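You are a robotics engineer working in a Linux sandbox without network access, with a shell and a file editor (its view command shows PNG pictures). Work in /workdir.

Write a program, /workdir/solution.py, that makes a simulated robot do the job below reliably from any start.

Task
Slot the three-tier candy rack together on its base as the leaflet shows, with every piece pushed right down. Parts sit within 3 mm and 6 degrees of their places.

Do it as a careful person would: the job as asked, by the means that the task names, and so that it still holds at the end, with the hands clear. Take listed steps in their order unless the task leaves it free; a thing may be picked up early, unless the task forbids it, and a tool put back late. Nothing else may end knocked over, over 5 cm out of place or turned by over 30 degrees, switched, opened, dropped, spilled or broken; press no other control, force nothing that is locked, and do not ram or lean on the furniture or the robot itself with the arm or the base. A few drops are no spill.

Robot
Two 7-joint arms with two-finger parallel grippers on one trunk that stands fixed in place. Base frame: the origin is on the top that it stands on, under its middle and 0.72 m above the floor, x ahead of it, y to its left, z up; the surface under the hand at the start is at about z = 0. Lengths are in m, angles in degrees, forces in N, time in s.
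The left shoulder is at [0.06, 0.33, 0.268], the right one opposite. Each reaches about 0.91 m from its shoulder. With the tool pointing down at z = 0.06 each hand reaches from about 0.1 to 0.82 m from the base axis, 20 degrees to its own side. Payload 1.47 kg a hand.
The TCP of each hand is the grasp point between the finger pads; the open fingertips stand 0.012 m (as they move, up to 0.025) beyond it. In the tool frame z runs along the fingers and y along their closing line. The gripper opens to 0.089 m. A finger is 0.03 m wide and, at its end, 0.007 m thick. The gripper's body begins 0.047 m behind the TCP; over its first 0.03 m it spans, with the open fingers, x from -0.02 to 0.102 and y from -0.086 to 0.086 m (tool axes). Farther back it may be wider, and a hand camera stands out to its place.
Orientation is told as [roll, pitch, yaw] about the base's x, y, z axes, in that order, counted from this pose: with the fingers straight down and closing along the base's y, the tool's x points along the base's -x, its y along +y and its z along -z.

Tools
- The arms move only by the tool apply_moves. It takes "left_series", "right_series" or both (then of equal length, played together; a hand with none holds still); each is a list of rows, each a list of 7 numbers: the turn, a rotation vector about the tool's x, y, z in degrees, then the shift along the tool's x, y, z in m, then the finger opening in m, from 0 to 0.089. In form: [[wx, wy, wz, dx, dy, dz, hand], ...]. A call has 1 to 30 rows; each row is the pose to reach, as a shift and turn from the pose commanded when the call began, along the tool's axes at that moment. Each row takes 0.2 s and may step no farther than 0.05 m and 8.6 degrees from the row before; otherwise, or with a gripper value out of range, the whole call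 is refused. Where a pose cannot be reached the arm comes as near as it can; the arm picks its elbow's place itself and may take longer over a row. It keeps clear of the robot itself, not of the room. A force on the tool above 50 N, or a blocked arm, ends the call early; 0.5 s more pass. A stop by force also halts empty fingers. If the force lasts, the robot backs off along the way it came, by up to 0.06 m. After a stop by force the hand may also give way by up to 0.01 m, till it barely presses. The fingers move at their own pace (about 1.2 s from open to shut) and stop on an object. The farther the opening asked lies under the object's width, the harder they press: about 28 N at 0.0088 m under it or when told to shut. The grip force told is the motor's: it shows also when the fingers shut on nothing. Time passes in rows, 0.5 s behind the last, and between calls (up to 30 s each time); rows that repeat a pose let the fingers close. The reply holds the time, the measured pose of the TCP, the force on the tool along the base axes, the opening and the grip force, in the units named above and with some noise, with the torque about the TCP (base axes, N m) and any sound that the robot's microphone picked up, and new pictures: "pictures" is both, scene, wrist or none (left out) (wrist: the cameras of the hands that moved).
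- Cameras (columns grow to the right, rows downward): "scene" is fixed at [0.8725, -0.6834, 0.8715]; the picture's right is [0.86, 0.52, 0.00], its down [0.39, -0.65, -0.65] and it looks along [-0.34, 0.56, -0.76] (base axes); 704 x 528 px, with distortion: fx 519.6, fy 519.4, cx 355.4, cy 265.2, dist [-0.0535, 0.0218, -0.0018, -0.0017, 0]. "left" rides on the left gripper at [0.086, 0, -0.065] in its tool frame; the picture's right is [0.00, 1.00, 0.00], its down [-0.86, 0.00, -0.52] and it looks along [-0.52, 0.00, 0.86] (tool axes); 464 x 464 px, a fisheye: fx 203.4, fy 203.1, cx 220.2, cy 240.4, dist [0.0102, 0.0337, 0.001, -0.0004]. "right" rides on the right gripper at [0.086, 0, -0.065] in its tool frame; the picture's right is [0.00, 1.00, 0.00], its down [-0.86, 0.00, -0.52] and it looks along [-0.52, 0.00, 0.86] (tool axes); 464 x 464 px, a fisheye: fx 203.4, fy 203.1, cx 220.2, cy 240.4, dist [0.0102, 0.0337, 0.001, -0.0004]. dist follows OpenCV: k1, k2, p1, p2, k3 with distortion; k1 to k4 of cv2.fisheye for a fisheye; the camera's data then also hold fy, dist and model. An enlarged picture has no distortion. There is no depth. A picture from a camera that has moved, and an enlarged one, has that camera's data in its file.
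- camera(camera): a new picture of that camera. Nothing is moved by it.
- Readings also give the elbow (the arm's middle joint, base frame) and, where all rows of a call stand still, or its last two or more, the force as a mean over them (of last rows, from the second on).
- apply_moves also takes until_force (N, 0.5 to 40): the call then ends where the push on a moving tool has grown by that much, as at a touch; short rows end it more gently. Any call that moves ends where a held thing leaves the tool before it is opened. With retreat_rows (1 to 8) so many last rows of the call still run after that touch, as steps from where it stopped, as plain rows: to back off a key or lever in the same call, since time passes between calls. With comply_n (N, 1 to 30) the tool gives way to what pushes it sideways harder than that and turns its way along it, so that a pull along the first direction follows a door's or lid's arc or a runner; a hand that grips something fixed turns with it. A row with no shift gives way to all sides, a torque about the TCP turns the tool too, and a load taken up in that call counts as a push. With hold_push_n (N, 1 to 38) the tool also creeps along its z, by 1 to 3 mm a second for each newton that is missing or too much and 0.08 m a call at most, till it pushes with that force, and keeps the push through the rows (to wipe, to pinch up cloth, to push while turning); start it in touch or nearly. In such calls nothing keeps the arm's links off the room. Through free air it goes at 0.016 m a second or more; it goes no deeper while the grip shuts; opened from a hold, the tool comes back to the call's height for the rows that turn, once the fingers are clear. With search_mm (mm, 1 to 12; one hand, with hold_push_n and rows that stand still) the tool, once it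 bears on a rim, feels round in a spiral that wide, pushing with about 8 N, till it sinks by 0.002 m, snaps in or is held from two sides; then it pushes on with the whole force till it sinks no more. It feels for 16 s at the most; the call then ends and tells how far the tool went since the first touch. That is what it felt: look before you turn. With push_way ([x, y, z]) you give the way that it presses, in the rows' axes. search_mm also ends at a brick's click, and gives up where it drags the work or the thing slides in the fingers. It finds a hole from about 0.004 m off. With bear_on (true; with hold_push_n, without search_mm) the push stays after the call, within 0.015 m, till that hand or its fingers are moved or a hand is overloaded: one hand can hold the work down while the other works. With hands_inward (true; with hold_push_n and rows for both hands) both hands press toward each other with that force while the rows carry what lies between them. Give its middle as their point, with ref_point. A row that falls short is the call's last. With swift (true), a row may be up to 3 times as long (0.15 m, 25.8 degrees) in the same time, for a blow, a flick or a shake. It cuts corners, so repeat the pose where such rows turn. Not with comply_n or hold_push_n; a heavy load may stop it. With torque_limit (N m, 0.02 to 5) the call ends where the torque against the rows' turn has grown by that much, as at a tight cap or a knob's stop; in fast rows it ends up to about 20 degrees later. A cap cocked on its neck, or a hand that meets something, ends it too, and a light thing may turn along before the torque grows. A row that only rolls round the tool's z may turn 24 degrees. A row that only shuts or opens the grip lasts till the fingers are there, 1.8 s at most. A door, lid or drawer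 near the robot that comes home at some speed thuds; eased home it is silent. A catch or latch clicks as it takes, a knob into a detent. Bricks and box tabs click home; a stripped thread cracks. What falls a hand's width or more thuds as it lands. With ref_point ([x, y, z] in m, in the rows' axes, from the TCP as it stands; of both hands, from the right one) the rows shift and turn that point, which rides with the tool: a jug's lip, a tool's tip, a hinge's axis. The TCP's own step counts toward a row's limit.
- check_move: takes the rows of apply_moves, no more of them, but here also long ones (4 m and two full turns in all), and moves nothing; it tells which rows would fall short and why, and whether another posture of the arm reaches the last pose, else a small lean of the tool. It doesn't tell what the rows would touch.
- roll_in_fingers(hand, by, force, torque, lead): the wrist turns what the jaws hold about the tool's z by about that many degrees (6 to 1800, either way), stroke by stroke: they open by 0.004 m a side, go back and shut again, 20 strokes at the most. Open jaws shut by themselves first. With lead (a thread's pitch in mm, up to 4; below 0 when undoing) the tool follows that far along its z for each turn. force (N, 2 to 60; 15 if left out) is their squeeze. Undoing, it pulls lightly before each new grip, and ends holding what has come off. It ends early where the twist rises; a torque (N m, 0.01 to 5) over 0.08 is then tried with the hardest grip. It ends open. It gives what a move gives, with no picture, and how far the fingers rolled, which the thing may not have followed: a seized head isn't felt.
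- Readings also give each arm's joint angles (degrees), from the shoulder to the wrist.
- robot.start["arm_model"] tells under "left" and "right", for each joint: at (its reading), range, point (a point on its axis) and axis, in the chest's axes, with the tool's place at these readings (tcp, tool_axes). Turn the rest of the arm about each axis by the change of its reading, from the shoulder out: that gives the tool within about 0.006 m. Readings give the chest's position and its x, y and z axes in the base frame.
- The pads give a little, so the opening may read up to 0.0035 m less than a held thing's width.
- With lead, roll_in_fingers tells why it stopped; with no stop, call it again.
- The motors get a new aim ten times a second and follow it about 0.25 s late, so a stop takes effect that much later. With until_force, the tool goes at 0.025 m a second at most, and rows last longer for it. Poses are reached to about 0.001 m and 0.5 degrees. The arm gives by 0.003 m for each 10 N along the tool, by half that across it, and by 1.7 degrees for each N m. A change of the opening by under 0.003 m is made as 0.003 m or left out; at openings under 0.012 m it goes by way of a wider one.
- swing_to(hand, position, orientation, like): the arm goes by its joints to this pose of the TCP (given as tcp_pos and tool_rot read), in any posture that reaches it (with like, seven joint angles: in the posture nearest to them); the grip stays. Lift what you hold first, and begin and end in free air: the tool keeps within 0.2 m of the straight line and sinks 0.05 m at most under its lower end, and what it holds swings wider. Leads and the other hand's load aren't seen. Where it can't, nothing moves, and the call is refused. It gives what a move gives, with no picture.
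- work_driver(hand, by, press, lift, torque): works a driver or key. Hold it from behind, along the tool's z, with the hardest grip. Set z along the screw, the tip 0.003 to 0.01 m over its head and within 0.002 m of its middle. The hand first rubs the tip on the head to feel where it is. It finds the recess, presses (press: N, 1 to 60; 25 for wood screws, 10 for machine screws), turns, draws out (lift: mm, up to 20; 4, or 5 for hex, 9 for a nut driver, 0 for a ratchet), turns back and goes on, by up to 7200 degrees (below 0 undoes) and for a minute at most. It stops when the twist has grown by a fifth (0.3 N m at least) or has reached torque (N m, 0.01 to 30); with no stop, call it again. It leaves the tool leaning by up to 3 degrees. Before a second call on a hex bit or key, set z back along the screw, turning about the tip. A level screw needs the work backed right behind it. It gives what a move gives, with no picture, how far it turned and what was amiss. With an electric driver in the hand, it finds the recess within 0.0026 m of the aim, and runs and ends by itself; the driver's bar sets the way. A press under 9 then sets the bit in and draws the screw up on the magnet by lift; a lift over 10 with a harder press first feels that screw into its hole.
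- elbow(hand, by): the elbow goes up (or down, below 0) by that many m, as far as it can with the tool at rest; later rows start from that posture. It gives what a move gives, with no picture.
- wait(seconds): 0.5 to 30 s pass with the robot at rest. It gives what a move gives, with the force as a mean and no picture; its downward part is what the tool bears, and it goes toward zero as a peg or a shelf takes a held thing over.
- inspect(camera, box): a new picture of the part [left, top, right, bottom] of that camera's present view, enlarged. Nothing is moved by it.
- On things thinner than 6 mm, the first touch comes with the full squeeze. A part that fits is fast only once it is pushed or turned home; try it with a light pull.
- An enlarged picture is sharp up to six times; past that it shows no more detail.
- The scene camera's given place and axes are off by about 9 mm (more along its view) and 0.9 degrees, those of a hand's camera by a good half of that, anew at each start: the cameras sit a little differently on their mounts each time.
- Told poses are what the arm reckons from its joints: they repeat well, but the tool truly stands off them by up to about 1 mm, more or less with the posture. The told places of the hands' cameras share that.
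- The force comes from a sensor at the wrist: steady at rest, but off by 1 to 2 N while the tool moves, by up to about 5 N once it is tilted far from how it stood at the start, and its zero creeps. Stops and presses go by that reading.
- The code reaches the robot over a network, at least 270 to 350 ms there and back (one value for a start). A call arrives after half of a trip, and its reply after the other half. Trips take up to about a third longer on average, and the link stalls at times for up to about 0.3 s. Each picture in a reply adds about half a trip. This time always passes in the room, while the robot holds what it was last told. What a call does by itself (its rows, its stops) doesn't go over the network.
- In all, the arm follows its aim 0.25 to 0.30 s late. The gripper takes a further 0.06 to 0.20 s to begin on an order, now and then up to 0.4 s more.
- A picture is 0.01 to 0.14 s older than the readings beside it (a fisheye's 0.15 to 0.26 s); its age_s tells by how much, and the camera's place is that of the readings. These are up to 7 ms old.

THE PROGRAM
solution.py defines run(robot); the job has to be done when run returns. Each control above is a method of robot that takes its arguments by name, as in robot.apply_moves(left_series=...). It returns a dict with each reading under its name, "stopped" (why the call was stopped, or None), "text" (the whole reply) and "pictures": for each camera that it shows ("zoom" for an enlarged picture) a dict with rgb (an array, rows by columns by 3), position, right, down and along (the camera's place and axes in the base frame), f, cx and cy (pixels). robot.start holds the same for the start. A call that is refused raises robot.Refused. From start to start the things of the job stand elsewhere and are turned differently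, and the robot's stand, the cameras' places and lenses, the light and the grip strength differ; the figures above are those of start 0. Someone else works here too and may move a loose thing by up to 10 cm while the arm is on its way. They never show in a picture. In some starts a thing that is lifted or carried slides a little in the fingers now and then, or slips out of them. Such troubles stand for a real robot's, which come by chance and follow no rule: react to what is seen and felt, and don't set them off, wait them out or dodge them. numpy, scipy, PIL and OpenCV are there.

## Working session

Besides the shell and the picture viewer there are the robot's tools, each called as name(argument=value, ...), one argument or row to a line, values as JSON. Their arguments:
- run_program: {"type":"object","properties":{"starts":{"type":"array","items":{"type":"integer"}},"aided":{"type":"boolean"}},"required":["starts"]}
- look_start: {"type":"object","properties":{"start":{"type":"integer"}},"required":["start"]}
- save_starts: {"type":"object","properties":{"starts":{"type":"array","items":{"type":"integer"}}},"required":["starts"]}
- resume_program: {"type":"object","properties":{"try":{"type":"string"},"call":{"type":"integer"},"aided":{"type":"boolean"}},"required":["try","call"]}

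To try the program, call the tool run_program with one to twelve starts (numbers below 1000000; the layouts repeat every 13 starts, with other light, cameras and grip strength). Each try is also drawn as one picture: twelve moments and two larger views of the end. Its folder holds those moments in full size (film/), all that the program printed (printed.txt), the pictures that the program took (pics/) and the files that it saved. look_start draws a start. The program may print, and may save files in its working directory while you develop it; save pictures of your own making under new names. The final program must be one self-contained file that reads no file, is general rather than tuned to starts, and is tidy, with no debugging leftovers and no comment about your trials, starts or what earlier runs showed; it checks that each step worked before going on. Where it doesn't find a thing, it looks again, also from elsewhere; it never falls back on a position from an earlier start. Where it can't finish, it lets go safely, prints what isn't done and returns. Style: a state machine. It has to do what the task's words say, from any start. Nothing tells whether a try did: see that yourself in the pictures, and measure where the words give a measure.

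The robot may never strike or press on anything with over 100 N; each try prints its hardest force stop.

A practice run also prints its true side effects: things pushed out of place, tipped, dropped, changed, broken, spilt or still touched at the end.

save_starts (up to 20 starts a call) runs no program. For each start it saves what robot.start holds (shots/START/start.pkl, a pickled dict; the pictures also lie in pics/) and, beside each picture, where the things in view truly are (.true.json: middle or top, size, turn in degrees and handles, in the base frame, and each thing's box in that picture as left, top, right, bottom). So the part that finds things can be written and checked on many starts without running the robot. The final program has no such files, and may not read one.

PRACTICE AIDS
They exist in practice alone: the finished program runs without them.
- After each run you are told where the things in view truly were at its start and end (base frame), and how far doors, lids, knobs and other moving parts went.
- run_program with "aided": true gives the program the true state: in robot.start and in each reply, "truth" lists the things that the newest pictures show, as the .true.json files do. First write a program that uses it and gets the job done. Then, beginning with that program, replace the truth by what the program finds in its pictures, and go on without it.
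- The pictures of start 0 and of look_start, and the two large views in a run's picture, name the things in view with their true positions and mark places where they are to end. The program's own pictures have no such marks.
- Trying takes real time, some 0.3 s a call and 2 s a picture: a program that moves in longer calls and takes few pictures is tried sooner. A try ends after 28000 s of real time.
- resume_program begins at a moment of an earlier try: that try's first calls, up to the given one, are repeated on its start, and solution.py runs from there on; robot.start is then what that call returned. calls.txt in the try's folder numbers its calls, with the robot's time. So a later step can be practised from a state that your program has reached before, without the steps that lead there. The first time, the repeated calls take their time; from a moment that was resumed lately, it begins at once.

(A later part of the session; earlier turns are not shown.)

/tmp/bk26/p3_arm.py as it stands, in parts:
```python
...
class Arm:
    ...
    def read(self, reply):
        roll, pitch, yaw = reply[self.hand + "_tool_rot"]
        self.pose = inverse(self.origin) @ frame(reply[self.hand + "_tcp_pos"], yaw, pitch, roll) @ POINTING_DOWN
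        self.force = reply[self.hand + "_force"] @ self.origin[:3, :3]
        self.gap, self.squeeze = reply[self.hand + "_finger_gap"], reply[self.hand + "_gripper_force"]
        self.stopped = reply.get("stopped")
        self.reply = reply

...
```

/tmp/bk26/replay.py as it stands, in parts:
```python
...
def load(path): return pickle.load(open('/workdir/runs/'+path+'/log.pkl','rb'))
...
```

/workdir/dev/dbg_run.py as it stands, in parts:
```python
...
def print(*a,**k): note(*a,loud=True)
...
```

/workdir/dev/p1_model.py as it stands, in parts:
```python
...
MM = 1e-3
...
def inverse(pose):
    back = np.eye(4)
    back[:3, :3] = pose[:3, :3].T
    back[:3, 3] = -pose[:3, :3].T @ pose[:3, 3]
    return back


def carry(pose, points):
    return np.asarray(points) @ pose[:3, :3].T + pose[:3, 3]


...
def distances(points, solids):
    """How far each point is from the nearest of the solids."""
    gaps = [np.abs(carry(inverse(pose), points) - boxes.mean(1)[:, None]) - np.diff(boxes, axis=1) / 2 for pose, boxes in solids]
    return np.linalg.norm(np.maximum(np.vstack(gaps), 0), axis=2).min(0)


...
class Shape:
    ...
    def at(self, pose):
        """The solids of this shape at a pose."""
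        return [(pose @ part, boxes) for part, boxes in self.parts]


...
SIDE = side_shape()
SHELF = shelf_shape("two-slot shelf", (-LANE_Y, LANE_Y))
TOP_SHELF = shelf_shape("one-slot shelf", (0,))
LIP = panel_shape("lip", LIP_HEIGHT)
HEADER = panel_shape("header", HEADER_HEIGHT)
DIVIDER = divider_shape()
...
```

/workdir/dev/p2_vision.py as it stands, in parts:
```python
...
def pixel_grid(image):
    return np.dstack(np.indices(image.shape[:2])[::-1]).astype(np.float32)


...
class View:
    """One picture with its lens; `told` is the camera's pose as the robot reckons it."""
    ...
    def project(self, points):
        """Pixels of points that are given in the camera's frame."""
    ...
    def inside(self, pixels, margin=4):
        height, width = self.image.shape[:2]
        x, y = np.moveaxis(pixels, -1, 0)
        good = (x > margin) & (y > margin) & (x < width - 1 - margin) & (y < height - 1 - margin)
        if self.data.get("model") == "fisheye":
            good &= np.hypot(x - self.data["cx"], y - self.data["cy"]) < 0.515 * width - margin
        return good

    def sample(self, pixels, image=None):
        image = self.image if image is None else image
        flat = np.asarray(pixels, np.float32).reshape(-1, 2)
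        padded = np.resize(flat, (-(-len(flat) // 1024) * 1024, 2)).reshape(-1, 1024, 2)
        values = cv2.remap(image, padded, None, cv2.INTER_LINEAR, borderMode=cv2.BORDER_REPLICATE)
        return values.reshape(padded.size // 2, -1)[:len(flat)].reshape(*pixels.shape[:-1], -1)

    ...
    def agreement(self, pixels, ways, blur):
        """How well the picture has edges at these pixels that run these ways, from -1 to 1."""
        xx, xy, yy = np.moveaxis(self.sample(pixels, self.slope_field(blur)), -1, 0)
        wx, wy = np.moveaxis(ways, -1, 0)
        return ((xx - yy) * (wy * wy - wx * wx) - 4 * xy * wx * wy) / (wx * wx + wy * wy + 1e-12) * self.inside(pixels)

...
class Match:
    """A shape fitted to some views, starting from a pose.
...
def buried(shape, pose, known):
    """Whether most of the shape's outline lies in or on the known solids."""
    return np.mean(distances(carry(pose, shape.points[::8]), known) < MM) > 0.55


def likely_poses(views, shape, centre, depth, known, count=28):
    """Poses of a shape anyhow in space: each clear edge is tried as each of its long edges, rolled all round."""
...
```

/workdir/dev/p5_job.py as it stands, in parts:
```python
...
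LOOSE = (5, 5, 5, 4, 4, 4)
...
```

```bash
cd /workdir/dev; sed -n 400,800p p5_job.py
```

```text
        """Make sure that the piece sits in its place; if it doesn't, note where it is."""
        piece = self.piece
        found = self.match(views, piece.goal, (2, 2, 2, 1, 1, 1))
        raised = self.match(views, moved(piece.goal, z=0.012), LOOSE, spans={2: (14, 2), 4: (8, 1)})
        found = raised if raised.support > found.support + 0.1 else found
        piece.pose, piece.lost, self.views = found.pose, found.support < 0.35, []
        if not piece.settle():
            raise Trouble("it does not sit in its place")

    def tool_for(self, x=0.0, z=0.0):
        """The tool's pose that holds the piece this far from its place."""
        return inverse(self.drift) @ moved(self.piece.goal, x=x, z=z) @ inverse(self.arm.hold)

    def above_seat(self):
        return (self.drift @ self.arm.pose @ self.arm.hold)[2, 3] - self.piece.goal[2, 3]

    def hover(self):
        """How far before and above its place the piece is held for measuring."""
        piece = self.piece
        if piece.passes is None:
            return 0.0, piece.kind.entry + 0.01
        return piece.passes[1], piece.passes[0] - piece.goal[2, 3] + 0.01

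    def touch_down(self):
        """Lower what the working hand holds until it bears, and let go of it there."""
        arm, piece = self.arm, self.piece
        depth = corners_of(arm.solids(arm.aim))[:, 2].min() - TABLE_Z * MM
        hold, arm.grip = arm.hold, None
        arm.move((moved(arm.aim, z=-depth - 0.005), 0.004), until_force=4)
        piece.pose, piece.loose, self.views = arm.pose @ hold, True, []
        arm.set_fingers(min(arm.gap + 0.018, 0.089))
        arm.aim = arm.pose
        arm.exit = advanced(arm.aim, -LOOK_BACK)

    # ------------------------------------------------------------ states: getting to know the place

    def survey(self):
        """Find the base, first in the pictures at hand and then from above the table."""
        lookouts = [(arm, x) for x in (0.35, 0.5) for arm in self.arms]
        while self.views or lookouts:
            if self.views:
                view = self.views.pop(0)
            else:
                arm, x = lookouts.pop(0)
                self.work_with(arm)
                self.travel(arm, tool((x, arm.chain.shoulder[1] / 3, PARK_HEIGHT), 180))
                view = arm.move(look=True)
            guesses = scan(view, BASE, frame((0.5, 0, 0.03)), 0.4, range(0, 360, 4), cell=3 * MM)
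            best = max((Match([view], BASE, pose, (10, 10, 15, 1, 1, 3)) for pose in guesses),
                       key=lambda found: found.support + found.slots)
            if best.support > 0.87 and best.slots > 0.87 and best.seen > 0.8:
                for arm in self.arms:
                    arm.rebase(frame(best.pose[:3, 3], heading(best.pose)))
                return self.calibrate
        raise Trouble("the base is not to be seen")

    def calibrate(self):
        """Look at the bare base from five poses to learn one hand camera's mount and the base's exact pose."""
        arm = next(arm for arm in self.arms if not arm.calibrated)
        self.work_with(arm)
        centre = frame(yaw=arm.chain.bearing(np.zeros(3)))
        poses = [arm.within_reach(centre @ tool(position, 180 + turn, tilt)) for position, turn, tilt in (
            ((-0.04, -0.15, 0.24), -45, 0), ((0, 0, 0.14), -90, 0), ((-0.09, 0, 0.14), 0, 20),
            ((0, 0, 0.14), 90, 0), ((-0.04, 0.15, 0.24), 45, 0))]
        self.travel(arm, poses[0])
        views = [arm.move((pose, 0.04), opening=0.025, look=True) for pose in poses]
        guesses = scan(views[1], BASE, np.eye(4), 0.05, [*range(-4, 5, 2), *range(176, 185, 2)], count=2)
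        quality, mount, jig = max((hand_eye(views, guess) for guess in guesses), key=lambda result: result[0])
        if quality < 0.85:
            raise Trouble("the base cannot be measured")
        arm.mount, arm.calibrated = mount, True
        for other in self.arms:
            if other is arm or not other.calibrated:
                other.rebase(jig)
        return self.register if all(arm.calibrated for arm in self.arms) else self.calibrate

    def register(self):
        """Find the base in the scene camera's enlarged picture, which places that camera in the jig's frame."""
        for arm in self.arms:
            self.park(arm)
        self.scene.pose = inverse(self.arms[0].origin) @ self.scene.told
        views, stock = self.overlook(BASE.points * 1.2), [solid for piece in self.pieces for solid in piece.solids()]
        guesses = [Match(views, BASE_SLOTS, guess, (10, 10, 20, 1, 1, 2), stock, reaches=(12, 8, 4, 2)).pose
                   for guess in scan(views[0], BASE, np.eye(4), 0.08, range(-3, 4), count=3)]
        found = max((Match(views, BASE, guess, (10, 10, 20, 1.5, 1.5, 2), stock, reaches=(4, 3, 2, 1.5, 1.5))
                     for guess in guesses), key=lambda found: found.support + found.slots)
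        self.scene.pose = inverse(found.pose) @ self.scene.pose
        if min(found.support, found.slots) < 0.92:
            print("The scene camera does not show the base clearly; going on with the hands' cameras alone.")
            self.scene = None
        return self.scout

    def scout(self):
        """Find the leaflet, which stands by the dividers and may lie or lean over them."""
        leaflet, known = self.leaflet, [self.leaflet.pose] * (self.leaflet_home is not None)
        centre = leaflet.middle() if known else np.array([-0.25, 0.38, 0.1])
        self.views = self.look_at(centre, 0.35, LEAFLET_LOOKOUTS, count=4)
        matches = self.discover(self.views, LEAFLET, centre, 0.3, known)

        def plausibility(found):
            """Its face is the same any way round and its foot is often hidden, but it rests low and on the table."""
            heights = carry(found.pose, LEAFLET.points)[:, 2]
            likeness = sum(np.trace(found.pose[:3, :3].T @ pose[:3, :3]) for pose in known)
            return found.evidence + 0.1 * likeness - 3 * heights.mean() - 10 * (heights.min() < (TABLE_Z - 20) * MM)

        if matches:
            leaflet.pose = max(matches, key=plausibility).pose
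            self.leaflet_home = self.leaflet_home if known else leaflet.pose
        leaflet.lost = not matches
        return self.choose

    # ------------------------------------------------------------ states: one piece

    def choose(self):
        """Go on with the next piece. A leaflet that lies over the board is moved off it first, and back at the end."""
        leaflet = self.leaflet
        self.piece = next((piece for piece in self.pieces if not piece.done), None)
        if self.piece and self.setbacks[self.piece] > SETBACKS_ALLOWED:
            self.piece = None
        if not leaflet.lost and self.setbacks[leaflet] <= SETBACKS_ALLOWED:
            overhang = corners_of(leaflet.solids())[:, 0].max() + BOARD_X * MM
            if overhang > 0.01 if self.piece else self.leaflet_astray():
                leaflet.goal = moved(leaflet.pose, x=-overhang - 0.04) if self.piece else self.leaflet_home
                self.piece = leaflet
        if self.piece is None:
            return self.inspect
        return self.memorise if self.piece.shape is DIVIDER and not (self.memory or self.piece.loose) else self.find

    def memorise(self):
        """Take pictures of where the dividers travel; one that falls there is small, and best found by what has changed."""
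        self.memory = [view for centre in DIVIDER_ZONES for view in self.look_round(centre, 0.2)]
        return self.find

    def find(self):
        """Go to where the piece should be and look for it."""
        piece = self.piece
        look_again = self.scout if piece is self.leaflet else self.search
        if piece.lost:
            return look_again
        for looks in range(5):
            arm = self.plan()
            if arm is None or piece.spurned.total() >= 4 and any(self.pushes()):
                return self.poke
            change = as_nudge(inverse(arm.aim) @ arm.within_reach(self.stand_off(ENTRY_BACK)))
            if looks and arm is self.arm and np.abs(change).max() < 20:
                return self.approach
            self.work_with(arm)
            if not self.identify(self.come_in()):
                piece.lost = True
                self.setbacks[piece] += 1
                return look_again
            if piece is not self.leaflet and piece.settle():
                return self.choose
        raise Trouble("it is not seen twice in the same place")

    def search(self):
        """Look for a piece that has fallen or been moved: round its last place first, then all along the board."""
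        piece = self.piece
        self.follow_board()
        last = np.r_[piece.middle()[:2], 0.03]
        first, then = (sorted(places, key=lambda place: np.linalg.norm(place - last)) for places in (
            DIVIDER_ZONES if piece.shape is DIVIDER else [last],
            np.array([*itertools.product((0.05, -0.2), (-0.4, -0.2, 0, 0.2, 0.4), [0.03])])))
        for centre in first + then:
            views = self.look_round(centre, 0.2)
            matches = self.discover(views, piece.shape, centre, 0.2, piece.kind.stock + [piece.goal])
            if matches:
                piece.found_at(max(matches, key=lambda found: found.evidence).pose)
                piece.settle()
                self.views = views
                return self.choose
        self.setbacks[piece] += SETBACKS_ALLOWED // 2
        raise Trouble("it is nowhere to be seen")

    def poke(self):
        """Push a fallen piece that no grip can get at, if possible to where one can, and look for it again."""
        piece, start = self.piece, self.piece.pose
        pushes = sorted(self.pushes(), key=lambda push: push[0])
        piece.lost, piece.spurned = True, collections.Counter()
        self.setbacks[piece] += 1
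        if not pushes:
            raise Trouble("no hand can get at it")
        for _, arm, first, last in pushes + pushes[:1]:
            piece.pose = last @ inverse(first) @ start
            if self.plan():
                break
        self.work_with(arm)
        entry = arm.within_reach(advanced(first, -ENTRY_BACK))
        self.travel(arm, entry)
        arm.move((entry, 0.04), (advanced(first, -0.05), 0.02), opening=0.0)
        arm.move((first, 0.005), until_force=4)
        if arm.pose[2, 3] < first[2, 3] + 0.004:
            arm.move((at_height(last, arm.aim[2, 3]), 0.005), until_force=10)
        arm.exit = advanced(arm.aim, -LOOK_BACK)
        return self.search

    def approach(self):
        """Come close to the piece and measure it again."""
        arm = self.arm
        arm.exit = arm.within_reach(self.stand_off(ENTRY_BACK))
        view = arm.move((arm.exit, 0.02), (self.stand_off(LOOK_BACK), 0.03), opening=self.grip.opening, look=True)
        if not self.recognise(view, (3, 3, 0.5, 0.2, 0.2, 2)):
            raise Trouble("it is not where it was")
        return self.grasp

    def grasp(self):
        """Bring the open fingers round the piece, shut them and check that they hold it."""
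        piece, arm, grip = self.piece, self.arm, self.grip
        growth = fingertip(grip.width) - fingertip(grip.opening)
        if grip.flush:
            arm.move((self.stand_off(0.05), 0.01), (self.stand_off(0.012), 0.005), (self.stand_off(-growth - 0.003), 0.0015),
                     until_force=4)
            depth = (inverse(self.stand_off(0)) @ arm.pose)[2, 3] - growth
            free = depth > -0.0035
            if free:
                arm.move((self.stand_off(-depth), 0.003))
        else:
            arm.move((self.stand_off(0.05), 0.01), (self.stand_off(0), 0.005), until_force=7)
            free = not arm.stopped
        if not (free and arm.take(piece.shape, grip, piece.pose)):
            piece.spurned[grip] += 1
            arm.set_fingers(grip.opening)
            arm.move((self.stand_off(LOOK_BACK), 0.015))
            raise Trouble("the fingers missed it" if free else "the fingers met something")
        giver = self.other(arm)
        if giver.grip:
            giver.let_go(0.008)
            giver.move((advanced(giver.aim, -0.04), 0.01), (advanced(giver.aim, -0.1), 0.025))
            arm.exit = None
            self.park(giver)
            return self.transport
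        return self.shift if piece is self.leaflet else self.lift

    def shift(self):
        """Raise the leaflet, aslant if it is tucked under a piece, and set it down at its goal; then see where it rests."""
        arm, pieces = self.arm, [solid for piece in self.pieces for solid in piece.solids()]
        end = self.leaflet.goal @ inverse(arm.hold)
        height = max(arm.aim[2, 3], end[2, 3]) + 0.035
        up = max((at_height(moved(arm.aim, x, y), height) for x, y in ((0, 0), (0, 0.04), (0, -0.04), (-0.04, 0))),
                 key=lambda up: min(0.0, *(clearance(arm.solids(between(arm.aim, up, t)), pieces) for t in (0.2, 0.4, 0.7))))
        arm.move((up, 0.004), (at_height(end, height), 0.005), until_force=15)
        self.touch_down()
        self.setbacks[self.leaflet] += 1
        return self.scout

    def lift(self):
        """Raise the piece out of where it stands and bring it into the open."""
        arm = self.arm
        arm.move((moved(arm.aim, z=0.036), 0.005), until_force=15)
        if arm.stopped:
            self.piece.spurned[arm.grip] += 1
            self.touch_down()
            raise Trouble("it is caught on something")
        if arm.exit is not None:
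            arm.move((at_height(arm.exit, max(arm.exit[2, 3], arm.aim[2, 3])), 0.03))
            arm.exit = None
        return self.transport if self.direct else self.hand_over

    def hand_over(self):
        """Hold the piece out between the arms, for the other hand to take it as the rack needs it."""
        piece, giver = self.piece, self.arm
        for _ in range(3):
            cost, grip, goal, pose = min(self.meetings(giver), key=lambda meeting: meeting[0], default=(np.inf,) * 4)
            if cost == np.inf:
                return self.put_down
            self.travel(giver, pose @ inverse(giver.hold))
            self.measure_sag(giver.move((pose @ inverse(giver.hold), 0.02), look=True))
            if np.abs(as_nudge(inverse(pose) @ giver.pose @ giver.hold)[3:]).max() < 8:
                break
        piece.pose, piece.goal, piece.loose, self.views = giver.pose @ giver.hold, goal, True, [giver.sight]
        self.arm, self.grip, self.way, self.direct = self.other(giver), grip, grip.ways[-1], True
        if not self.recognise(self.come_in(), LOOSE):
            raise Trouble("the second hand does not see it")
        return self.approach

    def put_down(self):
        """Lay the piece flat on a free part of the board or the table, where it can be gripped anew."""
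        arm = self.arm
        places = [tool((x, y, 0.06), yaw) for x, y in ((0.08, 0.3), (-0.28, -0.05)) for yaw in range(0, 360, 45)]
        pose = min(places, key=lambda place: arm.chain.strain([place]) + tightness(
            clearance(arm.solids(moved(place, z=-0.03)), self.solids(margin=0.02)) / 5))
        self.travel(arm, pose)
        arm.move((pose, 0.03))
        self.touch_down()
        return self.find

    def transport(self):
        """Carry the piece over its place, no higher than it has to go."""
        arm, obstacles = self.arm, self.solids()
        self.drift = np.eye(4)
        end = self.tool_for(*self.hover())
        for height in np.arange(max(arm.aim[2, 3], end[2, 3] + 0.02), 0.6, 0.015):
            up, over = (arm.within_reach(at_height(pose, height)) for pose in (arm.aim, end))
            path = [between(up, over, part) for part in np.linspace(0, 1, 15)]
            if all(clearance(arm.solids(pose), obstacles) > 0.025 for pose in path):
                break
        if arm.chain.strain(path[::2]) < np.inf and up[2, 2] < -0.6:
            arm.move((up, 0.03), (up, 0.03), (over, 0.035))
        else:
            self.travel(arm, over)
        self.watch()
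        self.measure(arm.move((over, 0.03), look=True))
        return self.align

    def align(self):
        """Hold the piece just above its slots and measure it there until it is in line."""
        arm = self.arm
        for _ in range(4):
            hover = self.tool_for(*self.hover())
            level = arm.within_reach(at_height(hover, max(hover[2, 3] + 0.015, arm.aim[2, 3])))
            clear = at_height(hover, min(level[2, 3], hover[2, 3] + 0.06))
            arm.move((level, 0.01), (clear, 0.025), (moved(hover, z=0.015), 0.015))
            self.measure(arm.move((hover, 0.005), until_force=6, look=True))
            if np.abs(as_nudge(inverse(arm.aim) @ self.tool_for(*self.hover()))).max() < 1.5:
                break
        return self.insert

    def insert(self):
        """Lower the piece into its slots, giving way sideways, and push it down onto its seat."""
        piece, arm = self.piece, self.arm
        aside, lift = self.hover()
        if piece.passes is not None:
            arm.move((self.tool_for(aside, lift - 0.002), 0.004), (self.tool_for(aside, lift - 0.014), 0.004), until_force=6)
            if arm.stopped:
                raise Trouble("it meets the rack on its way down")
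            aside, lift = piece.passes[2], lift - 0.01
        arm.move((self.tool_for(aside, lift - 0.004), 0.004))
        arm.move((self.tool_for(aside, -0.01), 0.0022), until_force=10, comply_n=1.5)
        if abs(self.above_seat()) > 0.0025:
            self.measure(arm.move(look=True))
        if piece.kind.entry / 2 < self.above_seat() < piece.kind.entry + 0.003:
            arm.move(hold_push_n=10, search_mm=3, push_way=(-arm.aim[2, :3]).tolist())
            arm.aim = arm.pose
        if self.above_seat() > piece.kind.entry / 2:
            raise Trouble(f"it stops {self.above_seat() / MM:.0f} mm above its seat")
        return self.release

    def release(self):
        """Let go, draw back and check in the pictures that the piece sits in its place."""
        piece, arm = self.piece, self.arm
        arm.let_go(0.006)
        piece.pose, piece.loose = piece.goal, True
        view = arm.move((moved(arm.aim, z=0.03), 0.015), (moved(arm.aim, z=LOOK_BACK), 0.03), look=True)
        self.examine(self.placed([view] + self.side_views(piece.goal), piece.solids()) or [view])
        return self.choose

    def recover(self):
        """Go on from what the hands feel: with the piece if one of them still holds it well, else by finding it anew."""
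        piece, reply = self.piece, self.robot.wait(seconds=1)
        for arm in self.arms:
            arm.read(reply)
            arm.aim = arm.pose
            if arm.grip and not arm.pinches():
                piece.pose, piece.lost, piece.loose, arm.grip = arm.pose @ arm.hold, True, True, None
        holder = next((arm for arm in self.arms if arm.grip), None)
        if holder is not self.arm and not piece.lost:
            piece.spurned[self.grip] += 1
            self.direct = False
        if holder is None:
            return self.choose
        piece.lost = False
        self.work_with(holder)
        if holder.feels(holder.grip) and piece is not self.leaflet and self.setbacks[piece] <= SETBACKS_ALLOWED:
            return self.lift
        self.touch_down()
        return self.choose

    # ------------------------------------------------------------ states: the end

    def inspect(self):
        """Look the rack over once more."""
        views = self.look_round(0.08 * EZ, 0.17, count=3)
        self.park(self.arm)
        views = self.placed(views + self.overlook(np.vstack([carry(p.goal, p.shape.points) for p in self.pieces])))
        for self.piece in [piece for piece in self.pieces if piece.done and views]:
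            self.examine(views)
        return self.finish

    def finish(self):
        """Leave with empty hands."""
        for self.arm in self.arms:
            if self.arm.grip:
                self.touch_down()
            self.park(self.arm)


def run(robot):
    Job(robot).run()
```

```bash
cd /workdir/dev; cat t45.py; echo ------; cat t57.py; echo ------; cat t63.py; echo -----; cat t22.py; echo ----; cat dbg_run.py; echo ----; cat x6.py; cat x2.py; cat ed.py; ls cases | tr '\n' ' '; ls dcases
```

```text
import os; os.environ['OMP_NUM_THREADS']='1'; os.environ['OPENBLAS_NUM_THREADS']='1'
exec(open('replay.py').read())
cv2.setNumThreads(1)
def getcase(path):
    c=pickle.load(open(path,'rb')); log=[('start','',{},c['start']),('x','',{},c['reply'])]
    job=job_at(log,c['snap'],1); views=[]
    for d,pose,h in c['views']:
        v=View(d); v.pose,v.hiders=pose,h; views.append(v)
    return c,job,views
def far(shape,a,b): return cKDTree(carry(a,shape.points)).query(carry(b,shape.points))[0].max()/MM
def one(path):
    c,job,views=getcase(path); p=job.piece; t0=time.time(); all_=[]
    M0=Match.__init__
    def minit(s,*a,**k): M0(s,*a,**k); all_.append(s)
    Match.__init__=minit
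    ms=job.discover(views,p.shape,c['centre'],0.2,p.kind.stock+[p.goal]); Match.__init__=M0
    m=max(ms,key=lambda m:m.evidence) if ms else None
    false=sorted([x for x in all_ if far(p.shape,x.pose,c['true'])>16],key=lambda m:-m.evidence)[:1]
    d=far(p.shape,m.pose,c['true']) if m else 0
    def pen(x): 
        d=distances(carry(x.pose,p.shape.points[::4]),job.solids()); return 'ev %.2f sup %.2f in %.2f near %.2f min %.1f'%(x.evidence,x.support,np.mean(d<MM),np.mean(d<3.5*MM),d.min()/MM)
    return '%s %-34s true ev %.2f | %s | false %s t %.0f'%('NONE' if not m else 'ok  ' if d<3.5 else 'BAD ',os.path.basename(path)[:-4],c['ev'],'%s err %.1f'%(pen(m),d) if m else '-',pen(false[0]) if false else '-',time.time()-t0)
if __name__=='__main__':
    from multiprocessing import Pool
    paths=sorted(p for pat in sys.argv[1:] for p in glob.glob('cases/%s.pkl'%pat))
    with Pool(2) as pool:
        for r in pool.imap(one,paths): print(r,flush=True)
------
import os; os.environ['OMP_NUM_THREADS']='1'; os.environ['OPENBLAS_NUM_THREADS']='1'
__name__,nm='x',__name__
exec(open('t56.py').read())
cv2.setNumThreads(1)
def far(shape,a,b): return cKDTree(carry(a,shape.points)).query(carry(b,shape.points))[0].max()/MM
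def one(path):
    c,job,gs=getd(path); p=job.piece; out=[]
    for views in gs[:int(os.environ.get("G",2))]:
        centre=min([*DIVIDER_ZONES,np.array([0.05,0,0.03])],key=lambda z:np.linalg.norm(z-aim(views[0])))
        if len(views)<3: continue
        t0=time.time(); all_=[]; M0=Match.__init__
        def minit(s,*a,**k): M0(s,*a,**k); all_.append(s)
        Match.__init__=minit
        ms=job.discover(views,p.shape,centre,0.2,p.kind.stock+[p.goal]); Match.__init__=M0; t=time.time()-t0
        m=max(ms,key=lambda m:m.evidence) if ms else None
        true=Match(views,DIVIDER,c['true'],(1,1,1,1,1,1),job.solids())
        es=edges_in_space(views,centre,0.2,0.067,job.solids())
        near=[i for i,(a,b) in enumerate(es) if distances(np.array([a,b]),DIVIDER.at(c['true'])).max()<4*MM]
        false=max([x.evidence for x in all_ if far(DIVIDER,x.pose,c['true'])>16],default=-9)
        d=far(DIVIDER,m.pose,c['true']) if m else 0
        out.append('%s %-28s zone y%.2f true ev %.2f seen %.2f | found %s | false %.2f | edges %d near %s t %.0f'%('NONE' if not m else 'ok  ' if d<3.5 else 'BAD ',os.path.basename(path)[:-4],centre[1],true.evidence,true.seen,'ev %.2f err %.1f'%(m.evidence,d) if m else '-',false,len(es),near[:6],t))
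    return '\n'.join(out)
__name__=nm
if __name__=='__main__':
    import multiprocessing as mp
    paths=sorted(p for pat in sys.argv[1:] for p in glob.glob('dcases/%s.pkl'%pat))
    for path in paths: print(one(path),flush=True)
------
exec(open('t60.py').read().replace("__name__=='__main__':\n  rng","0:\n  rng").replace("    for view in views:\n        things=job.things()","    job.placed(views)\n    for view in views:\n        things=job.things()").replace('inverse(e.pose)@view.pose','inverse(e.told)@view.told'))
c,job,views,z=prepared(glob.glob('dcases/*%s*'%sys.argv[1])[0])
es=edges_in_space(views,z,0.2,0.051,job.solids()); ims=[]
for i,(a,b) in enumerate(es[:30]): print(i,(a/MM).round(),(b/MM).round(),'%.0f'%(distances(np.array([a,b]),DIVIDER.at(c['true'])).max()/MM))
ps=likely_poses(views,DIVIDER,z,0.2,job.solids())
print([round(float(s),1) for s in outline_scores(views,DIVIDER,np.array([c['true']]+ps),1.0)]); print([(carry(p,DIVIDER.middle)/MM).round().tolist() for p in ps[:12]])
for v in views[:4]:
    t=v.tensor[...,0]+v.tensor[...,2]; im=(v.data['rgb']*0.5+np.clip(t,0,2)[...,None]*60).clip(0,255).astype(np.uint8)
    im=Image.fromarray(im); d=ImageDraw.Draw(im)
    for i,(a,b) in enumerate(es[:20]): d.line([tuple(q) for q in v.pixels_of(np.array([a,b]))],fill='red')
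    ims.append(im)
mont(ims,4)
-----
exec(open('replay.py').read())
for run in sys.argv[1:]:
    log,states,ms=load(run)
    st=[s for s in states if s['name']=='scout'][0]
    job=job_at(log,st['before'],st['n0']-1)
    views=[zoom_at(job,log,n) for n in range(st['n0'],st['n1']) if log[n][0]=='inspect']
    job.look_from=lambda *a,**k:views; job.work_with=lambda a:None; t0=time.time()
    job.scout(); L=job.leaflet
    print(run,L.lost or ((L.pose[:3,3]/MM).round(),Rotation.from_matrix(L.pose[:3,:3]).as_euler('xyz',degrees=True).round()),'t %.0f'%(time.time()-t0),job.choose().__name__,job.piece.name)
    if job.piece is L:
        a=job.plan(); s=L.pose@job.grip.pose; print('    ',a.hand,L.kind.grips.index(job.grip),(job.grip.pose[:3,3]/MM).round(),'at',(s[:3,3]/MM).round(),'z',s[:3,2],'x',s[:3,0],a.chain.solve(s).round(),(L.goal-L.pose)[:3,3])
----


# ======== debugging wrapper (not part of the final program)
import pickle, time, traceback, sys
np.set_printoptions(precision=1,suppress=True,linewidth=200)
QUIET=[]; NOTES=[]; HOOK=[None]; DROP=[None]; SETUP=[]; print_=print
class Halt(Exception): pass
def note(*a,loud=False):
    t=' '.join(str(x) for x in a); NOTES.append(t)
    if loud: print_(t)
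def print(*a,**k): note(*a,loud=True)
class Proxy:
    def __init__(s,robot):
        s._r=robot; s.Refused=robot.Refused; s.log=[]; s.truth=robot.start.get('truth'); s.clock=0; s.tag=''
        s.start={k:v for k,v in robot.start.items() if k!='truth'}; s.log.append(('start','',{},dict(robot.start)))
    def __getattr__(s,name):
        def call(**kw):
            if DROP[0] and name=='apply_moves':
                rep=DROP[0](kw)
                if rep: return rep
            return s.raw(name,**kw)
        return call
    def raw(s,name,**kw):
        try: rep=getattr(s._r,name)(**kw)
        except s.Refused as e: note('   REFUSED',name,s.tag,str(e)[:200],loud=True); raise
        s.log.append((name,s.tag,kw,dict(rep))); s.truth=rep.get('truth',s.truth); s.clock=rep.get('clock',s.clock)
        odd=[l for l in rep['text'].split('\n') if any(w in l for w in('sound','heard','out of reach','thud','microphone','left the tool','short by'))]
        if odd and name!='check_move': note('   TEXT',len(s.log)-1,s.tag,odd[0][:150],loud='left the tool' in odd[0])
        if HOOK[0]: HOOK[0]()
        return {k:v for k,v in rep.items() if k!='truth'}
def true_jig(truth):
    b=[t for t in truth if t['name'] in('candy rack base','stepped rack side','rack lip','slotted rack shelf')][0]; psi=round((b['yaw']-90)/45)*45
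    return frame((0.535,-0.055,0.029)) if psi==0 else frame((0.4812,0.0066,0.029),psi)
TNAME={'side':'side','two-slot shelf':'shelf','one-slot shelf':'shelf','lip':'lip','header':'header','divider':'divider','leaflet':'leaflet'}
def centre_of(shape): return np.array({'side':(0,0,55),'lip':(0,0,37.5),'header':(0,0,56),'divider':(0,0,9),'leaflet':(0,17.6,9.9)}.get(shape.name,(0,0,-4.5)))*MM
def run(robot):
    px=Proxy(robot); job=Job(px); T=true_jig(px.truth) if px.truth else None; states=[]; known=[dict(t) for t in px.truth or []]; measures=[]
    px.T=T; px.first=px.truth
    def nearest(shape,pose):
        if T is None: return None,None
        c=carry(pose,centre_of(shape)); ts=[t for t in px.truth or [] if TNAME[shape.name] in t['name']]
        if not ts: return None,None
        t=min(ts,key=lambda t:np.linalg.norm(carry(inverse(T),t['centre'])-c)); return t,(carry(inverse(T),t['centre'])-c)
    def err(shape,pose):
        t,d=nearest(shape,pose); return ' true-est %s tilt %s'%(d/MM,t['tilt']) if t else ''
    def hook():
        st=px.tag.split(' ')[0]
        if px.truth and not QUIET and st in('find','approach','calibrate','survey','register','grasp','search','scout','inspect') and not any(a.grip for a in job.arms):
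            for t in px.truth:
                ks=[k for k in known if k['name']==t['name']]; d=min([np.linalg.norm(np.array(k['centre'])-t['centre']) for k in ks] or [0])
                done=any(q.done and TNAME[q.shape.name] in t['name'] and np.linalg.norm(carry(T@q.goal,centre_of(q.shape))-t['centre'])<0.0025 for q in job.pieces)
                if d>0.003 and not done and 'drawer' not in t['name']: note('   MOVED',len(px.log)-1,px.tag,t['name'],'to',carry(inverse(T),t['centre'])/MM,round(t['yaw']-heading(T)),t['tilt'],'by',round(d*1000),loud=True)
                if d>0.003 or not ks: known.append(dict(t))
    HOOK[0]=hook
    def gr(g): return None if g is None else (g.pose,g.ways,g.width/MM,(g.opening-g.width)/2/MM,g.cost,g.final,g.flush)
    def snapshot():
        p,a=job.piece,job.arm
        return dict(piece=(job.pieces+[job.leaflet]).index(p) if p else None,hand=a.hand if a else None,drift=job.drift,grip=gr(job.grip),scene=job.scene and job.scene.pose,
                    holds={x.hand:(gr(x.grip),x.slip.copy()) for x in job.arms},leaf=(job.leaflet.pose,job.leaflet.lost,job.leaflet.goal,job.leaflet_home),way=job.way,direct=job.direct,
                    loose=[q.loose for q in job.pieces],lost=[q.lost for q in job.pieces],
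                    poses=[q.pose for q in job.pieces],goals=[q.goal for q in job.pieces],done=[q.done for q in job.pieces],cal={x.hand:(x.mount,x.origin) for x in job.arms})
    def angles(p): return Rotation.from_matrix(p[:3,:3]).as_euler('xyz',degrees=True).round()
    def wrapstate(name):
        f=getattr(job,name)
        def g():
            px.tag=name+' '+(job.piece.name if job.piece else ''); n0=len(px.log); t0=time.process_time(); before=snapshot()
            try: return f()
            finally:
                p,a=job.piece,job.arm; msg=''
                if a is not None:
                    if name=='calibrate': msg='%s mount %s'%(a.hand,as_nudge(inverse(CAMERA_MOUNT)@a.mount).round(2).tolist())+(' jig err %s'%as_nudge(inverse(T)@a.origin).round(2).tolist() if T is not None else '')
                    elif name=='scout': msg='leaflet '+('%s %s'%(job.leaflet.pose[:3,3]/MM,angles(job.leaflet.pose))+err(LEAFLET,job.leaflet.pose) if not job.leaflet.lost else 'NONE')
                    elif p is not None and name in('find','approach','search','hand_over','put_down','poke'):
                        g_=job.grip; msg='%s %s %s %s'%(a.hand[0],p.pose[:3,3]/MM,angles(p.pose),'LOST' if p.lost else 'loose'*bool(p.loose))+err(p.shape,p.pose)
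                        if g_ in p.kind.grips and name!='search': msg+=' grip %d w%d %s'%(p.kind.grips.index(g_),g_.width/MM,'direct' if job.direct else 'INDIRECT')
                    elif p is not None and a.grip: msg='at %s F %s'%(as_nudge(inverse(p.goal)@job.drift@a.pose@a.hold),a.force)+err(p.shape,job.drift@a.pose@a.hold)
                    elif p is not None and name=='release': msg=err(p.shape,p.goal)
                note(n0,px.tag,px.clock,msg,'cpu %.1f'%(time.process_time()-t0),loud=name in LOUD)
                states.append(dict(name=name,n0=n0,n1=len(px.log),before=before,**snapshot()))
        setattr(job,name,g)
    for f in SETUP: f(job,px)
    for n in STATES:
        if hasattr(job,n): wrapstate(n)
    m0=job.measure
    def measure(*a,**k):
        measures.append(dict(n=len(px.log)-1,**snapshot())); r=m0(*a,**k)
        note('      measure',len(px.log)-1,'slip',job.arm.slip,'drift',as_nudge(inverse(job.arm.pose)@job.drift@job.arm.pose),'q %.2f'%r); return r
    job.measure=measure
    p0=job.placed
    def placed(views,*a):
        out=[]
        for v in views:
            out+=p0([v],*a); f_,x_,s_=job.last_placed; note('      placed f%d'%f_,x_.round(2).tolist(),'sup %.2f'%s_)
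        return out
    job.placed=placed
    f0=job.follow_board
    def follow():
        o=job.arms[0].origin; r=f0()
        if r:
            d=inverse(o)@job.arms[0].origin; note('   BOARD',len(px.log)-1,as_nudge(d),loud=True)
            if T is not None: T[:]=T@d
        return r
    job.follow_board=follow
    M0=Match.__init__
    def minit(s,*a,**k):
        M0(s,*a,**k)
        if px.tag.split(' ')[0] not in('survey','calibrate','search','register','scout'): note('      match',s.shape.name,s.change,'err',s.errors,'sup %.2f slots %.2f seen %.2f'%(s.support,s.slots,s.seen))
    Match.__init__=minit
    try: job.run()
    except Halt as e: note('halt',e,loud=True)
    except Exception: note(traceback.format_exc(),loud=True)
    finally:
        Match.__init__=M0
        if T is not None and all(p.done for p in job.pieces):
            es=[nearest(p.shape,p.goal) for p in job.pieces]
            note('TRUE worst %.1f mm, tilt %s, clock %d'%(max(np.abs(d).max()/MM if t else 99 for t,d in es),max(t['tilt'] if t else 99 for t,d in es),px.clock),loud=True)
        pickle.dump((px.log,states,measures),open('log.pkl','wb')); open('notes.txt','w').write('\n'.join(NOTES)+'\n')
STATES='survey calibrate scout register choose memorise find search approach grasp lift hand_over put_down transport align insert release recover shift poke inspect finish'.split()
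LOUD=['search','hand_over','put_down']
def seed_of(px): return int(px.start['pictures']['scene']['rgb'].astype(np.int64).sum())
def drops(choose):
    """choose(rng,job) -> {piece name: rows of carrying after which the fingers are opened}"""
    def setup(job,px):
        plan=choose(np.random.default_rng(seed_of(px)),job)
        def hook(kw):
            p=job.piece
            if p is None or p.name not in plan or px.tag.split(' ')[0] not in('lift','transport','align') or not job.arm.grip: return None
            key=job.arm.hand+'_series'; rows=kw.get(key)
            if rows is None: return None
            if plan[p.name]>=len(rows): plan[p.name]-=len(rows); return None
            k=plan.pop(p.name); shut=rows[0][6]
            px.raw('apply_moves',**{key:[r if i<k else r[:6]+[job.arm.grip.width+0.014] for i,r in enumerate(rows[:k+4])]},pictures='none')
            rep=px.raw('apply_moves',**{key:[[0]*6+[shut]]},pictures='none'); rep['stopped']='dropped on purpose'
            note('   DROP',len(px.log)-1,px.tag,'tool at',carry(inverse(job.arm.origin),rep[job.arm.hand+'_tcp_pos'])/MM,loud=True)
            return rep
        DROP[0]=hook
    SETUP.append(setup)
def halt_when(test):
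    def setup(job,px):
        f=job.choose
        def g():
            if test(job): raise Halt()
            return f()
        job.choose=g
    SETUP.append(setup)
----
drops(lambda rng,job:{p.name:int(rng.integers(14,40)) for p in job.pieces if rng.random()<(0.7 if p.shape is DIVIDER else 0.5 if p.shape is HEADER else 0)})
LOUD[:]=[]
QUIET.append(1)
drops(lambda rng,job:{p.name:int(rng.integers(10,34)) for p in job.pieces if rng.random()<(0.25 if p.shape is SIDE else 0.4 if p.shape is HEADER else 0.25)})
LOUD[:]=[]
QUIET.append(1)
def sub(f,a,b,n=1):
    s=open('/workdir/dev/'+f).read(); assert s.count(a)>=1,(f,a); open('/workdir/dev/'+f,'w').write(s.replace(a,b,n))
020_start27_159_shelf3.pkl 020_start27_43_leftside.pkl 020_start31_193_header.pkl 020_start32_203_lip2.pkl 020_start32_58_rightside.pkl 020_start47_421_leftside.pkl 020_start48_221_header.pkl 020_start48_327_divider4.pkl 021_start33_43_leftside.pkl 021_start73_320_divider5.pkl 022_start39_215_lip3.pkl 022_start39_46_leftside.pkl 022_start39_78_rightside.pkl 022_start40_238_divider2.pkl 022_start40_288_divider3.pkl 022_start41_102_shelf2.pkl 022_start41_247_divider1.pkl 022_start42_102_shelf2.pkl 022_start42_208_lip3.pkl 022_start43_283_lip3.pkl 022_start43_44_leftside.pkl 022_start44_138_shelf2.pkl 022_start44_196_shelf2.pkl 022_start44_264_lip1.pkl 022_start44_326_lip2.pkl 022_start44_408_header.pkl 022_start44_62_rightside.pkl 022_start45_178_lip1.pkl 022_start45_308_divider2.pkl 022_start45_62_rightside.pkl 022_start46_150_shelf3.pkl 022_start46_237_lip3.pkl 022_start46_287_header.pkl 022_start46_364_divider1.pkl 022_start46_63_rightside.pkl 022_start46_89_shelf1.pkl 022_start49_161_lip2.pkl 022_start49_209_lip3.pkl 022_start50_136_shelf2.pkl 022_start50_241_lip3.pkl 022_start50_291_header.pkl 022_start50_44_leftside.pkl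 022_start50_90_rightside.pkl 022_start51_131_shelf3.pkl 022_start51_43_leftside.pkl 023_start43_210_header.pkl 023_start43_46_leftside.pkl 023_start44_145_shelf2.pkl 023_start44_211_lip1.pkl 023_start44_237_lip1.pkl 023_start44_285_lip2.pkl 023_start44_350_header.pkl 023_start44_62_rightside.pkl 023_start46_260_lip3.pkl 023_start46_311_header.pkl 023_start46_336_divider1.pkl 023_start46_89_shelf1.pkl 023_start49_161_shelf2.pkl 023_start49_216_shelf3.pkl 023_start49_303_lip3.pkl 023_start49_329_lip3.pkl 023_start49_356_lip3.pkl 023_start49_427_divider1.pkl 023_start49_44_leftside.pkl 023_start49_476_divider1.pkl 023_start49_69_leftside.pkl 023_start53_274_divider3.pkl 023_start53_292_divider3.pkl 023_start53_311_divider3.pkl 023_start53_368_divider3.pkl 023_start53_46_leftside.pkl 023_start54_227_divider1.pkl 023_start54_249_divider1.pkl 023_start54_298_divider1.pkl 023_start54_397_divider4.pkl 023_start54_449_divider4.pkl 023_start54_510_divider4.pkl 023_start54_81_shelf1.pkl 023_start58_300_divider5.pkl 023_start58_321_divider5.pkl 023_start58_373_divider5.pkl 027_start120_304_divider1.pkl
027_start121_446_divider3.pkl
027_start122_413_divider4.pkl
027_start123_315_divider1.pkl
027_start123_427_divider2.pkl
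027_start123_514_divider4.pkl
027_start123_608_divider5.pkl
027_start123_672_divider5.pkl
027_start124_315_divider1.pkl
027_start125_343_divider1.pkl
027_start126_378_divider1.pkl
027_start126_413_divider2.pkl
```

```bash
cd /workdir/dev; df -h /workdir /tmp | cat; free -g | head -2; cat replay.py; cat t56.py; cat t64.py; du -sh cases dcases; ls /workdir; ls /workdir/runs 2>/dev/null | tail -5
```

```text
Filesystem      Size  Used Avail Use% Mounted on
/dev/vda        252G   19G   63G  23% /
/dev/vda        252G   19G   63G  23% /
               total        used        free      shared  buff/cache   available
Mem:               3           0           3           0           0           3
# offline helpers: rebuild views from a debug log
for f in 'p1_model p2_vision p3_arm p4_kit p5_job dbg'.split(): exec(compile(open('/workdir/dev/%s.py'%f).read(),'/workdir/dev/%s.py'%f,'exec'))
class FakeRobot:
    class Refused(Exception): pass
    def __init__(s,start): s.start=start; s.next=None
    def inspect(s,**k): return s.next
OLD2NEW=frame(roll=60.3-90)@frame((0,0.0015,0.1525))
def load(path): return pickle.load(open('/workdir/runs/'+path+'/log.pkl','rb'))
def job_at(log,snap,n):
    job=Job(FakeRobot(log[0][3]))
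    for a in job.arms:
        a.rebase(snap['cal'][a.hand][1]); a.mount=snap['cal'][a.hand][0]
        a.read([l[3] for l in log[:n+1] if a.hand+'_tcp_pos' in l[3]][-1]); a.aim=a.pose
        if a.hand==snap['hand']: job.arm=a
    for p,a,b,c in zip(job.pieces,snap['poses'],snap['goals'],snap['done']): p.pose,p.goal,p.done=a,b,c
    p=job.piece=(job.pieces+[job.leaflet])[snap['piece']] if snap['piece'] is not None else None
    job.drift=snap['drift']
    if snap['scene'] is None: job.scene=None
    else: job.scene.pose=snap['scene']
    if 'holds' in snap:
        for q,a,b in zip(job.pieces,snap['loose'],snap['lost']): q.loose,q.lost=a,b
        job.way,job.direct=snap['way'],snap['direct']
        if 'leaf' in snap: job.leaflet.pose,job.leaflet.lost,job.leaflet.goal,job.leaflet_home=snap['leaf']
        elif snap['leaflet'] is not None and abs(snap['leaflet'][1,3])<0.7: job.leaflet.pose,job.leaflet.lost=snap['leaflet']@OLD2NEW,False
        mk=lambda g: None if g is None else Grip(*g)
        job.grip=mk(snap['grip'])
        for a in job.arms: a.grip,a.slip=mk(snap['holds'][a.hand][0]),snap['holds'][a.hand][1].copy(); a.shape=p.shape if p else None
    elif p is not None and snap['grip'] is not None:
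        job.grip=job.arm.grip=Grip(snap['grip'],[-EZ],6,8,0,True,False); job.arm.slip=snap['slip'].copy(); job.arm.shape=p.shape
    return job
def state_at(states,n): return [s for s in states if s['n0']<=n<s['n1']][-1]
def wrist_at(job,log,n):
    h=[h for h in log[n][3]['pictures'] if h in('left','right')][0]; a=[a for a in job.arms if a.hand==h][0]; a.read(log[n][3]); return a.view(log[n][3]['pictures'][h])
def zoom_at(job,log,n):
    job.robot.next=log[n][3]
    cam=log[n][2]['camera']
    if cam=='scene':
        for a in job.arms: a.read([l[3] for l in log[:n+1] if a.hand+'_tcp_pos' in l[3]][-1])
        return job.overlook(BASE.points)[0]
    for a in job.arms: a.read([l[3] for l in log[:n+1] if a.hand+'_tcp_pos' in l[3]][-1])
    k=max(i for i in range(n) if cam in (log[i][3].get('pictures') or {})); w=wrist_at(job,log,k); a=[a for a in job.arms if a.hand==cam][0]; a.sight=w
    return job.close_up(a,w.pose[:3,3]+0.3*w.pose[:3,2],0.1)
def remeasure(log,m):
    job=job_at(log,m,m['n']); w=wrist_at(job,log,m['n']); job.robot.next=log[m['n']+1][3]; job.quality=job.measure(w); return job
def shots(run):
    out={}
    for k,d in pickle.load(open('/workdir/runs/%s/shots.pkl'%run,'rb')).items():
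        v=View.__new__(View); v.__dict__=d; v.novel=np.ones((*v.image.shape[:2],1),np.float32); v.hiders=[]; out[k]=v
    return out
exec(open('replay.py').read())
def unpack(t):
    v=View(t[0]); v.pose,v.hiders=t[1],t[2]; return v
def aim(v,z=0.03):
    e,d=v.data['look']; return e+d*(z-e[2])/d[2]
def getd(path):
    c=pickle.load(open(path,'rb')); log=[('start','',{},c['start']),('x','',{},c['reply'])]
    job=job_at(log,c['snap'],1); job.memory=[unpack(t) for t in c['memory']]
    return c,job,[[unpack(t) for t in g] for g in c['groups']]
if __name__=='__main__':
    ims=[]
    for path in sorted(p for pat in sys.argv[1:] for p in glob.glob('dcases/%s.pkl'%pat)):
        c,job,gs=getd(path); mid=carry(c['true'],DIVIDER.middle); views=min(gs,key=lambda g:np.linalg.norm(aim(g[0])-mid))
        for v in views:
            ds=[np.abs(as_nudge(inverse(e.pose)@v.pose)).max() for e in job.memory]; e=job.memory[np.argmin(ds)]
            if min(ds)<4: v.compare(e,[s for pose in job.piece.kind.stock for s in DIVIDER.at(pose)])
            im=v.data['rgb']*(0.45+0.55*v.changed); q=v.pixels_of(mid)
            im=Image.fromarray(im.astype(np.uint8)); d=ImageDraw.Draw(im); d.ellipse([*(q-35),*(q+35)],outline='red'); d.text((3,3),path[7:-4]+' d %.1f f %d'%(min(ds),v.data['f']),fill='yellow'); ims.append(im.resize((380,380)))
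        ims+=[Image.new('RGB',(380,380))]*(-len(ims)%5)
    mont(ims,5)
exec(open('t45.py').read().replace("__name__=='__main__'","0"))
ims=[]
for pat in sys.argv[1:]:
    c,job,views=getcase(glob.glob('cases/*%s*'%pat)[0]); p=job.piece; S=p.shape
    job.placed(views)
    for v in views: v.ignore(job.things(),job.solids())
    true=Match(views,S,c['true'],(2,2,2,1,1,1),job.solids()); T=true.pose
    es=edges_in_space(views,c['centre'],0.2,S.lines[0][0]+0.015,job.solids())
    near=[(i,round(np.linalg.norm(a-b)/MM)) for i,(a,b) in enumerate(es) if distances(np.array([a,b]),S.at(T)).max()<4*MM]
    ps=likely_poses(views,S,c['centre'],0.2,job.solids())
    print(pat,'mid',(carry(T,S.middle)/MM).round(),'centre',(c['centre']/MM).round(),'ev %.2f'%true.evidence,'near',near[:7],'\n    true score',[outline_scores(views,S,np.array([T]),b).round(1)[0] for b in (2.,1.)],'found',outline_scores(views,S,np.array(ps),1.0).round(1)[:5],'best misfit',sorted((round(misfit(S,q,T)/MM,1),i) for i,q in enumerate(ps))[:2],flush=True)
    ims+=[draw([s],true.change,1,None,pat).resize((380,380)) for s in true.sightings]; ims+=[Image.new('RGB',(380,380))]*(-len(ims)%5)
mont(ims,5)
429M	cases
163M	dcases
dev
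mont.py
pics
runs
shots
solution.py
start0
027_start123
027_start124
027_start125
027_start126
027_start127
```

```bash
cd /workdir/dev; python - <<'EOF'
s=open('t65.py').read()
s=s.replace("def prep(","__name__=nm\ndef prep(",1)
open('t65.py','w').write(s)
EOF
time python t65.py; du -sh /tmp/prep; ls /tmp/prep | wc -l
```

```text
Still running in the background as job /tmp/bash_jobs.1000/1018269c65c8 (pid 15583).
```

```bash
cd /workdir/dev; cat > t66.py <<'EOF'
# evaluate search variants on cached cases:  python t66.py EXP.py PAT...
import os; os.environ['OMP_NUM_THREADS']='1'; os.environ['OPENBLAS_NUM_THREADS']='1'
exec(open('replay.py').read())
cv2.setNumThreads(1)
SH={s.name:s for s in (SIDE,SHELF,TOP_SHELF,LIP,HEADER,DIVIDER)}
def far(shape,a,b): return cKDTree(carry(a,shape.points)).query(carry(b,shape.points))[0].max()/MM
def getp(path):
    c=pickle.load(open(path,'rb')); views=[]
    for d in c['views']:
        v=View(d['data']); v.pose,v.hiders=d['pose'],d['hiders']; v.tensor,v.novel,v.changed=(d[k].astype(np.float32) for k in('tensor','novel','changed')); v.slopes={}; views.append(v)
    return c,views,SH[c['shape']]
def one(path):
    global edges_in_space
    c,views,S=getp(path); t0=time.time(); edges_in_space=lambda *a:c['edges']
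    if c['ev']<0.12: return 'skip %s ev %.2f'%(os.path.basename(path)[:-4],c['ev'])
    ms,all_,ps=explore(views,S,c['centre'],c['solids'],c['guesses'])
    m=max(ms,key=lambda m:m.evidence) if ms else None
    false=max([x.evidence for x in all_ if far(S,x.pose,c['true'])>16],default=-9)
    d=far(S,m.pose,c['true']) if m else 0
    near=[i for i,(a,b) in enumerate(c['edges']) if distances(np.array([a,b]),S.at(c['true'])).max()<4*MM]
    cand=sorted((round(far(S,q,c['true']),1),i) for i,q in enumerate(ps))[:1]
    return '%s %-32s true %.2f | %s | false %.2f | near %s cand %s t %.0f'%('NONE' if not m else 'ok  ' if d<3.5 else 'BAD ',os.path.basename(path)[:-4].replace('start',''),c['ev'],'ev %.2f err %.1f'%(m.evidence,d) if m else '-',false,near[:3],[(float(a),b) for a,b in cand],time.time()-t0)
if __name__=='__main__':
    exec(open(sys.argv[1]).read())
    from multiprocessing import Pool
    paths=sorted(p for pat in sys.argv[2:] for p in glob.glob('/tmp/prep/%s.pkl'%pat))
    with Pool(2) as pool:
        for r in pool.imap(one,paths): print(r,flush=True)
EOF
cat > y1.py <<'EOF'
def first_hit(eye, points, hiders, slack=0.3 * MM):
    first = np.full(len(points), np.inf)
    for pose, boxes in hiders:
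        back = inverse(pose)
        origin = carry(back, eye)
        rays = carry(back, points) - origin
        rays[np.abs(rays) < 1e-9] = 1e-9
        a = (boxes[:, None, 0] + slack - origin) / rays
        b = (boxes[:, None, 1] - slack - origin) / rays
        enter, leave = np.minimum(a, b).max(2), np.maximum(a, b).min(2)
        first = np.minimum(first, np.where((enter < leave) & (leave > 0), enter, np.inf).min(0))
    return first
def depth_map(view,solids):
    rays = view.rays(pixel_grid(view.image)[1::3, 1::3])
    depth = first_hit(view.pose[:3,3], carry(view.pose, rays.reshape(-1,3)), solids+view.hiders).reshape(rays.shape[:2])
    depth = cv2.dilate(np.minimum(depth,9).astype(np.float32), np.ones((3,3)))
    view.depth=np.dstack([cv2.resize(depth,view.image.shape[1::-1],interpolation=cv2.INTER_NEAREST), view.novel])
PEN=float(os.environ.get('PEN',0.2)); CAP=float(os.environ.get('CAP',0.6))
def outline_scores(views, shape, poses, blur):
    pick = np.flatnonzero(~shape.rounded)
    pick = pick[::1 + len(pick) // 60]
    total = 0
    for view in views:
        placed = (inverse(view.pose) @ poses).astype(np.float32)
        turn, origin = placed[:, :3, :3].transpose(0, 2, 1), placed[:, None, :3, 3]
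        points = shape.points[pick].astype(np.float32) @ turn + origin
        sight = (origin @ placed[:, :3, :3])[:, 0]
        facing = [sight @ normals[pick].T + np.sum(shape.points[pick] * normals[pick], 1) < 0
                  for normals in (shape.normal_a, shape.normal_b)]
        pixels = view.project(points)
        ways = view.project(points + (MM * shape.ways[pick]).astype(np.float32) @ turn) - pixels
        depth, novel = np.moveaxis(view.sample(pixels, view.depth), -1, 0)
        shown = (facing[0] | facing[1]) & view.inside(pixels) & (points[..., 2] > 0.05) & (points[..., 2] < depth + 2 * MM)
        extent = shown * np.linalg.norm(ways, axis=2) * points[..., 2] / (MM * view.data["f"])
        total = total + np.sum((np.minimum(view.agreement(pixels, ways, blur), CAP / blur) - novel * PEN / blur ** 2) * extent, 1)
    return total
def explore(views,shape,centre,solids,guesses):
    for v in views: depth_map(v,solids)
    ps=likely_poses(views,shape,centre,0.2,solids)
    all_=[Match(views, shape, guess, (8, 8, 8, 4, 4, 4), solids, reaches=(9, 6, 4, 2.5, 1.5)) for guess in ps+guesses]
    matches = sorted((found for found in all_ if not buried(shape, found.pose, solids)), key=lambda found: found.evidence)
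    matches = [Match(views, shape, best.pose @ flip, LOOSE, solids) for best in matches[-1:] for flip in shape.flips]
    return matches * any(found.evidence > 0.15 for found in matches),all_+matches,ps
EOF
sleep 420; ls /tmp/prep | wc -l
```

```text
99
```

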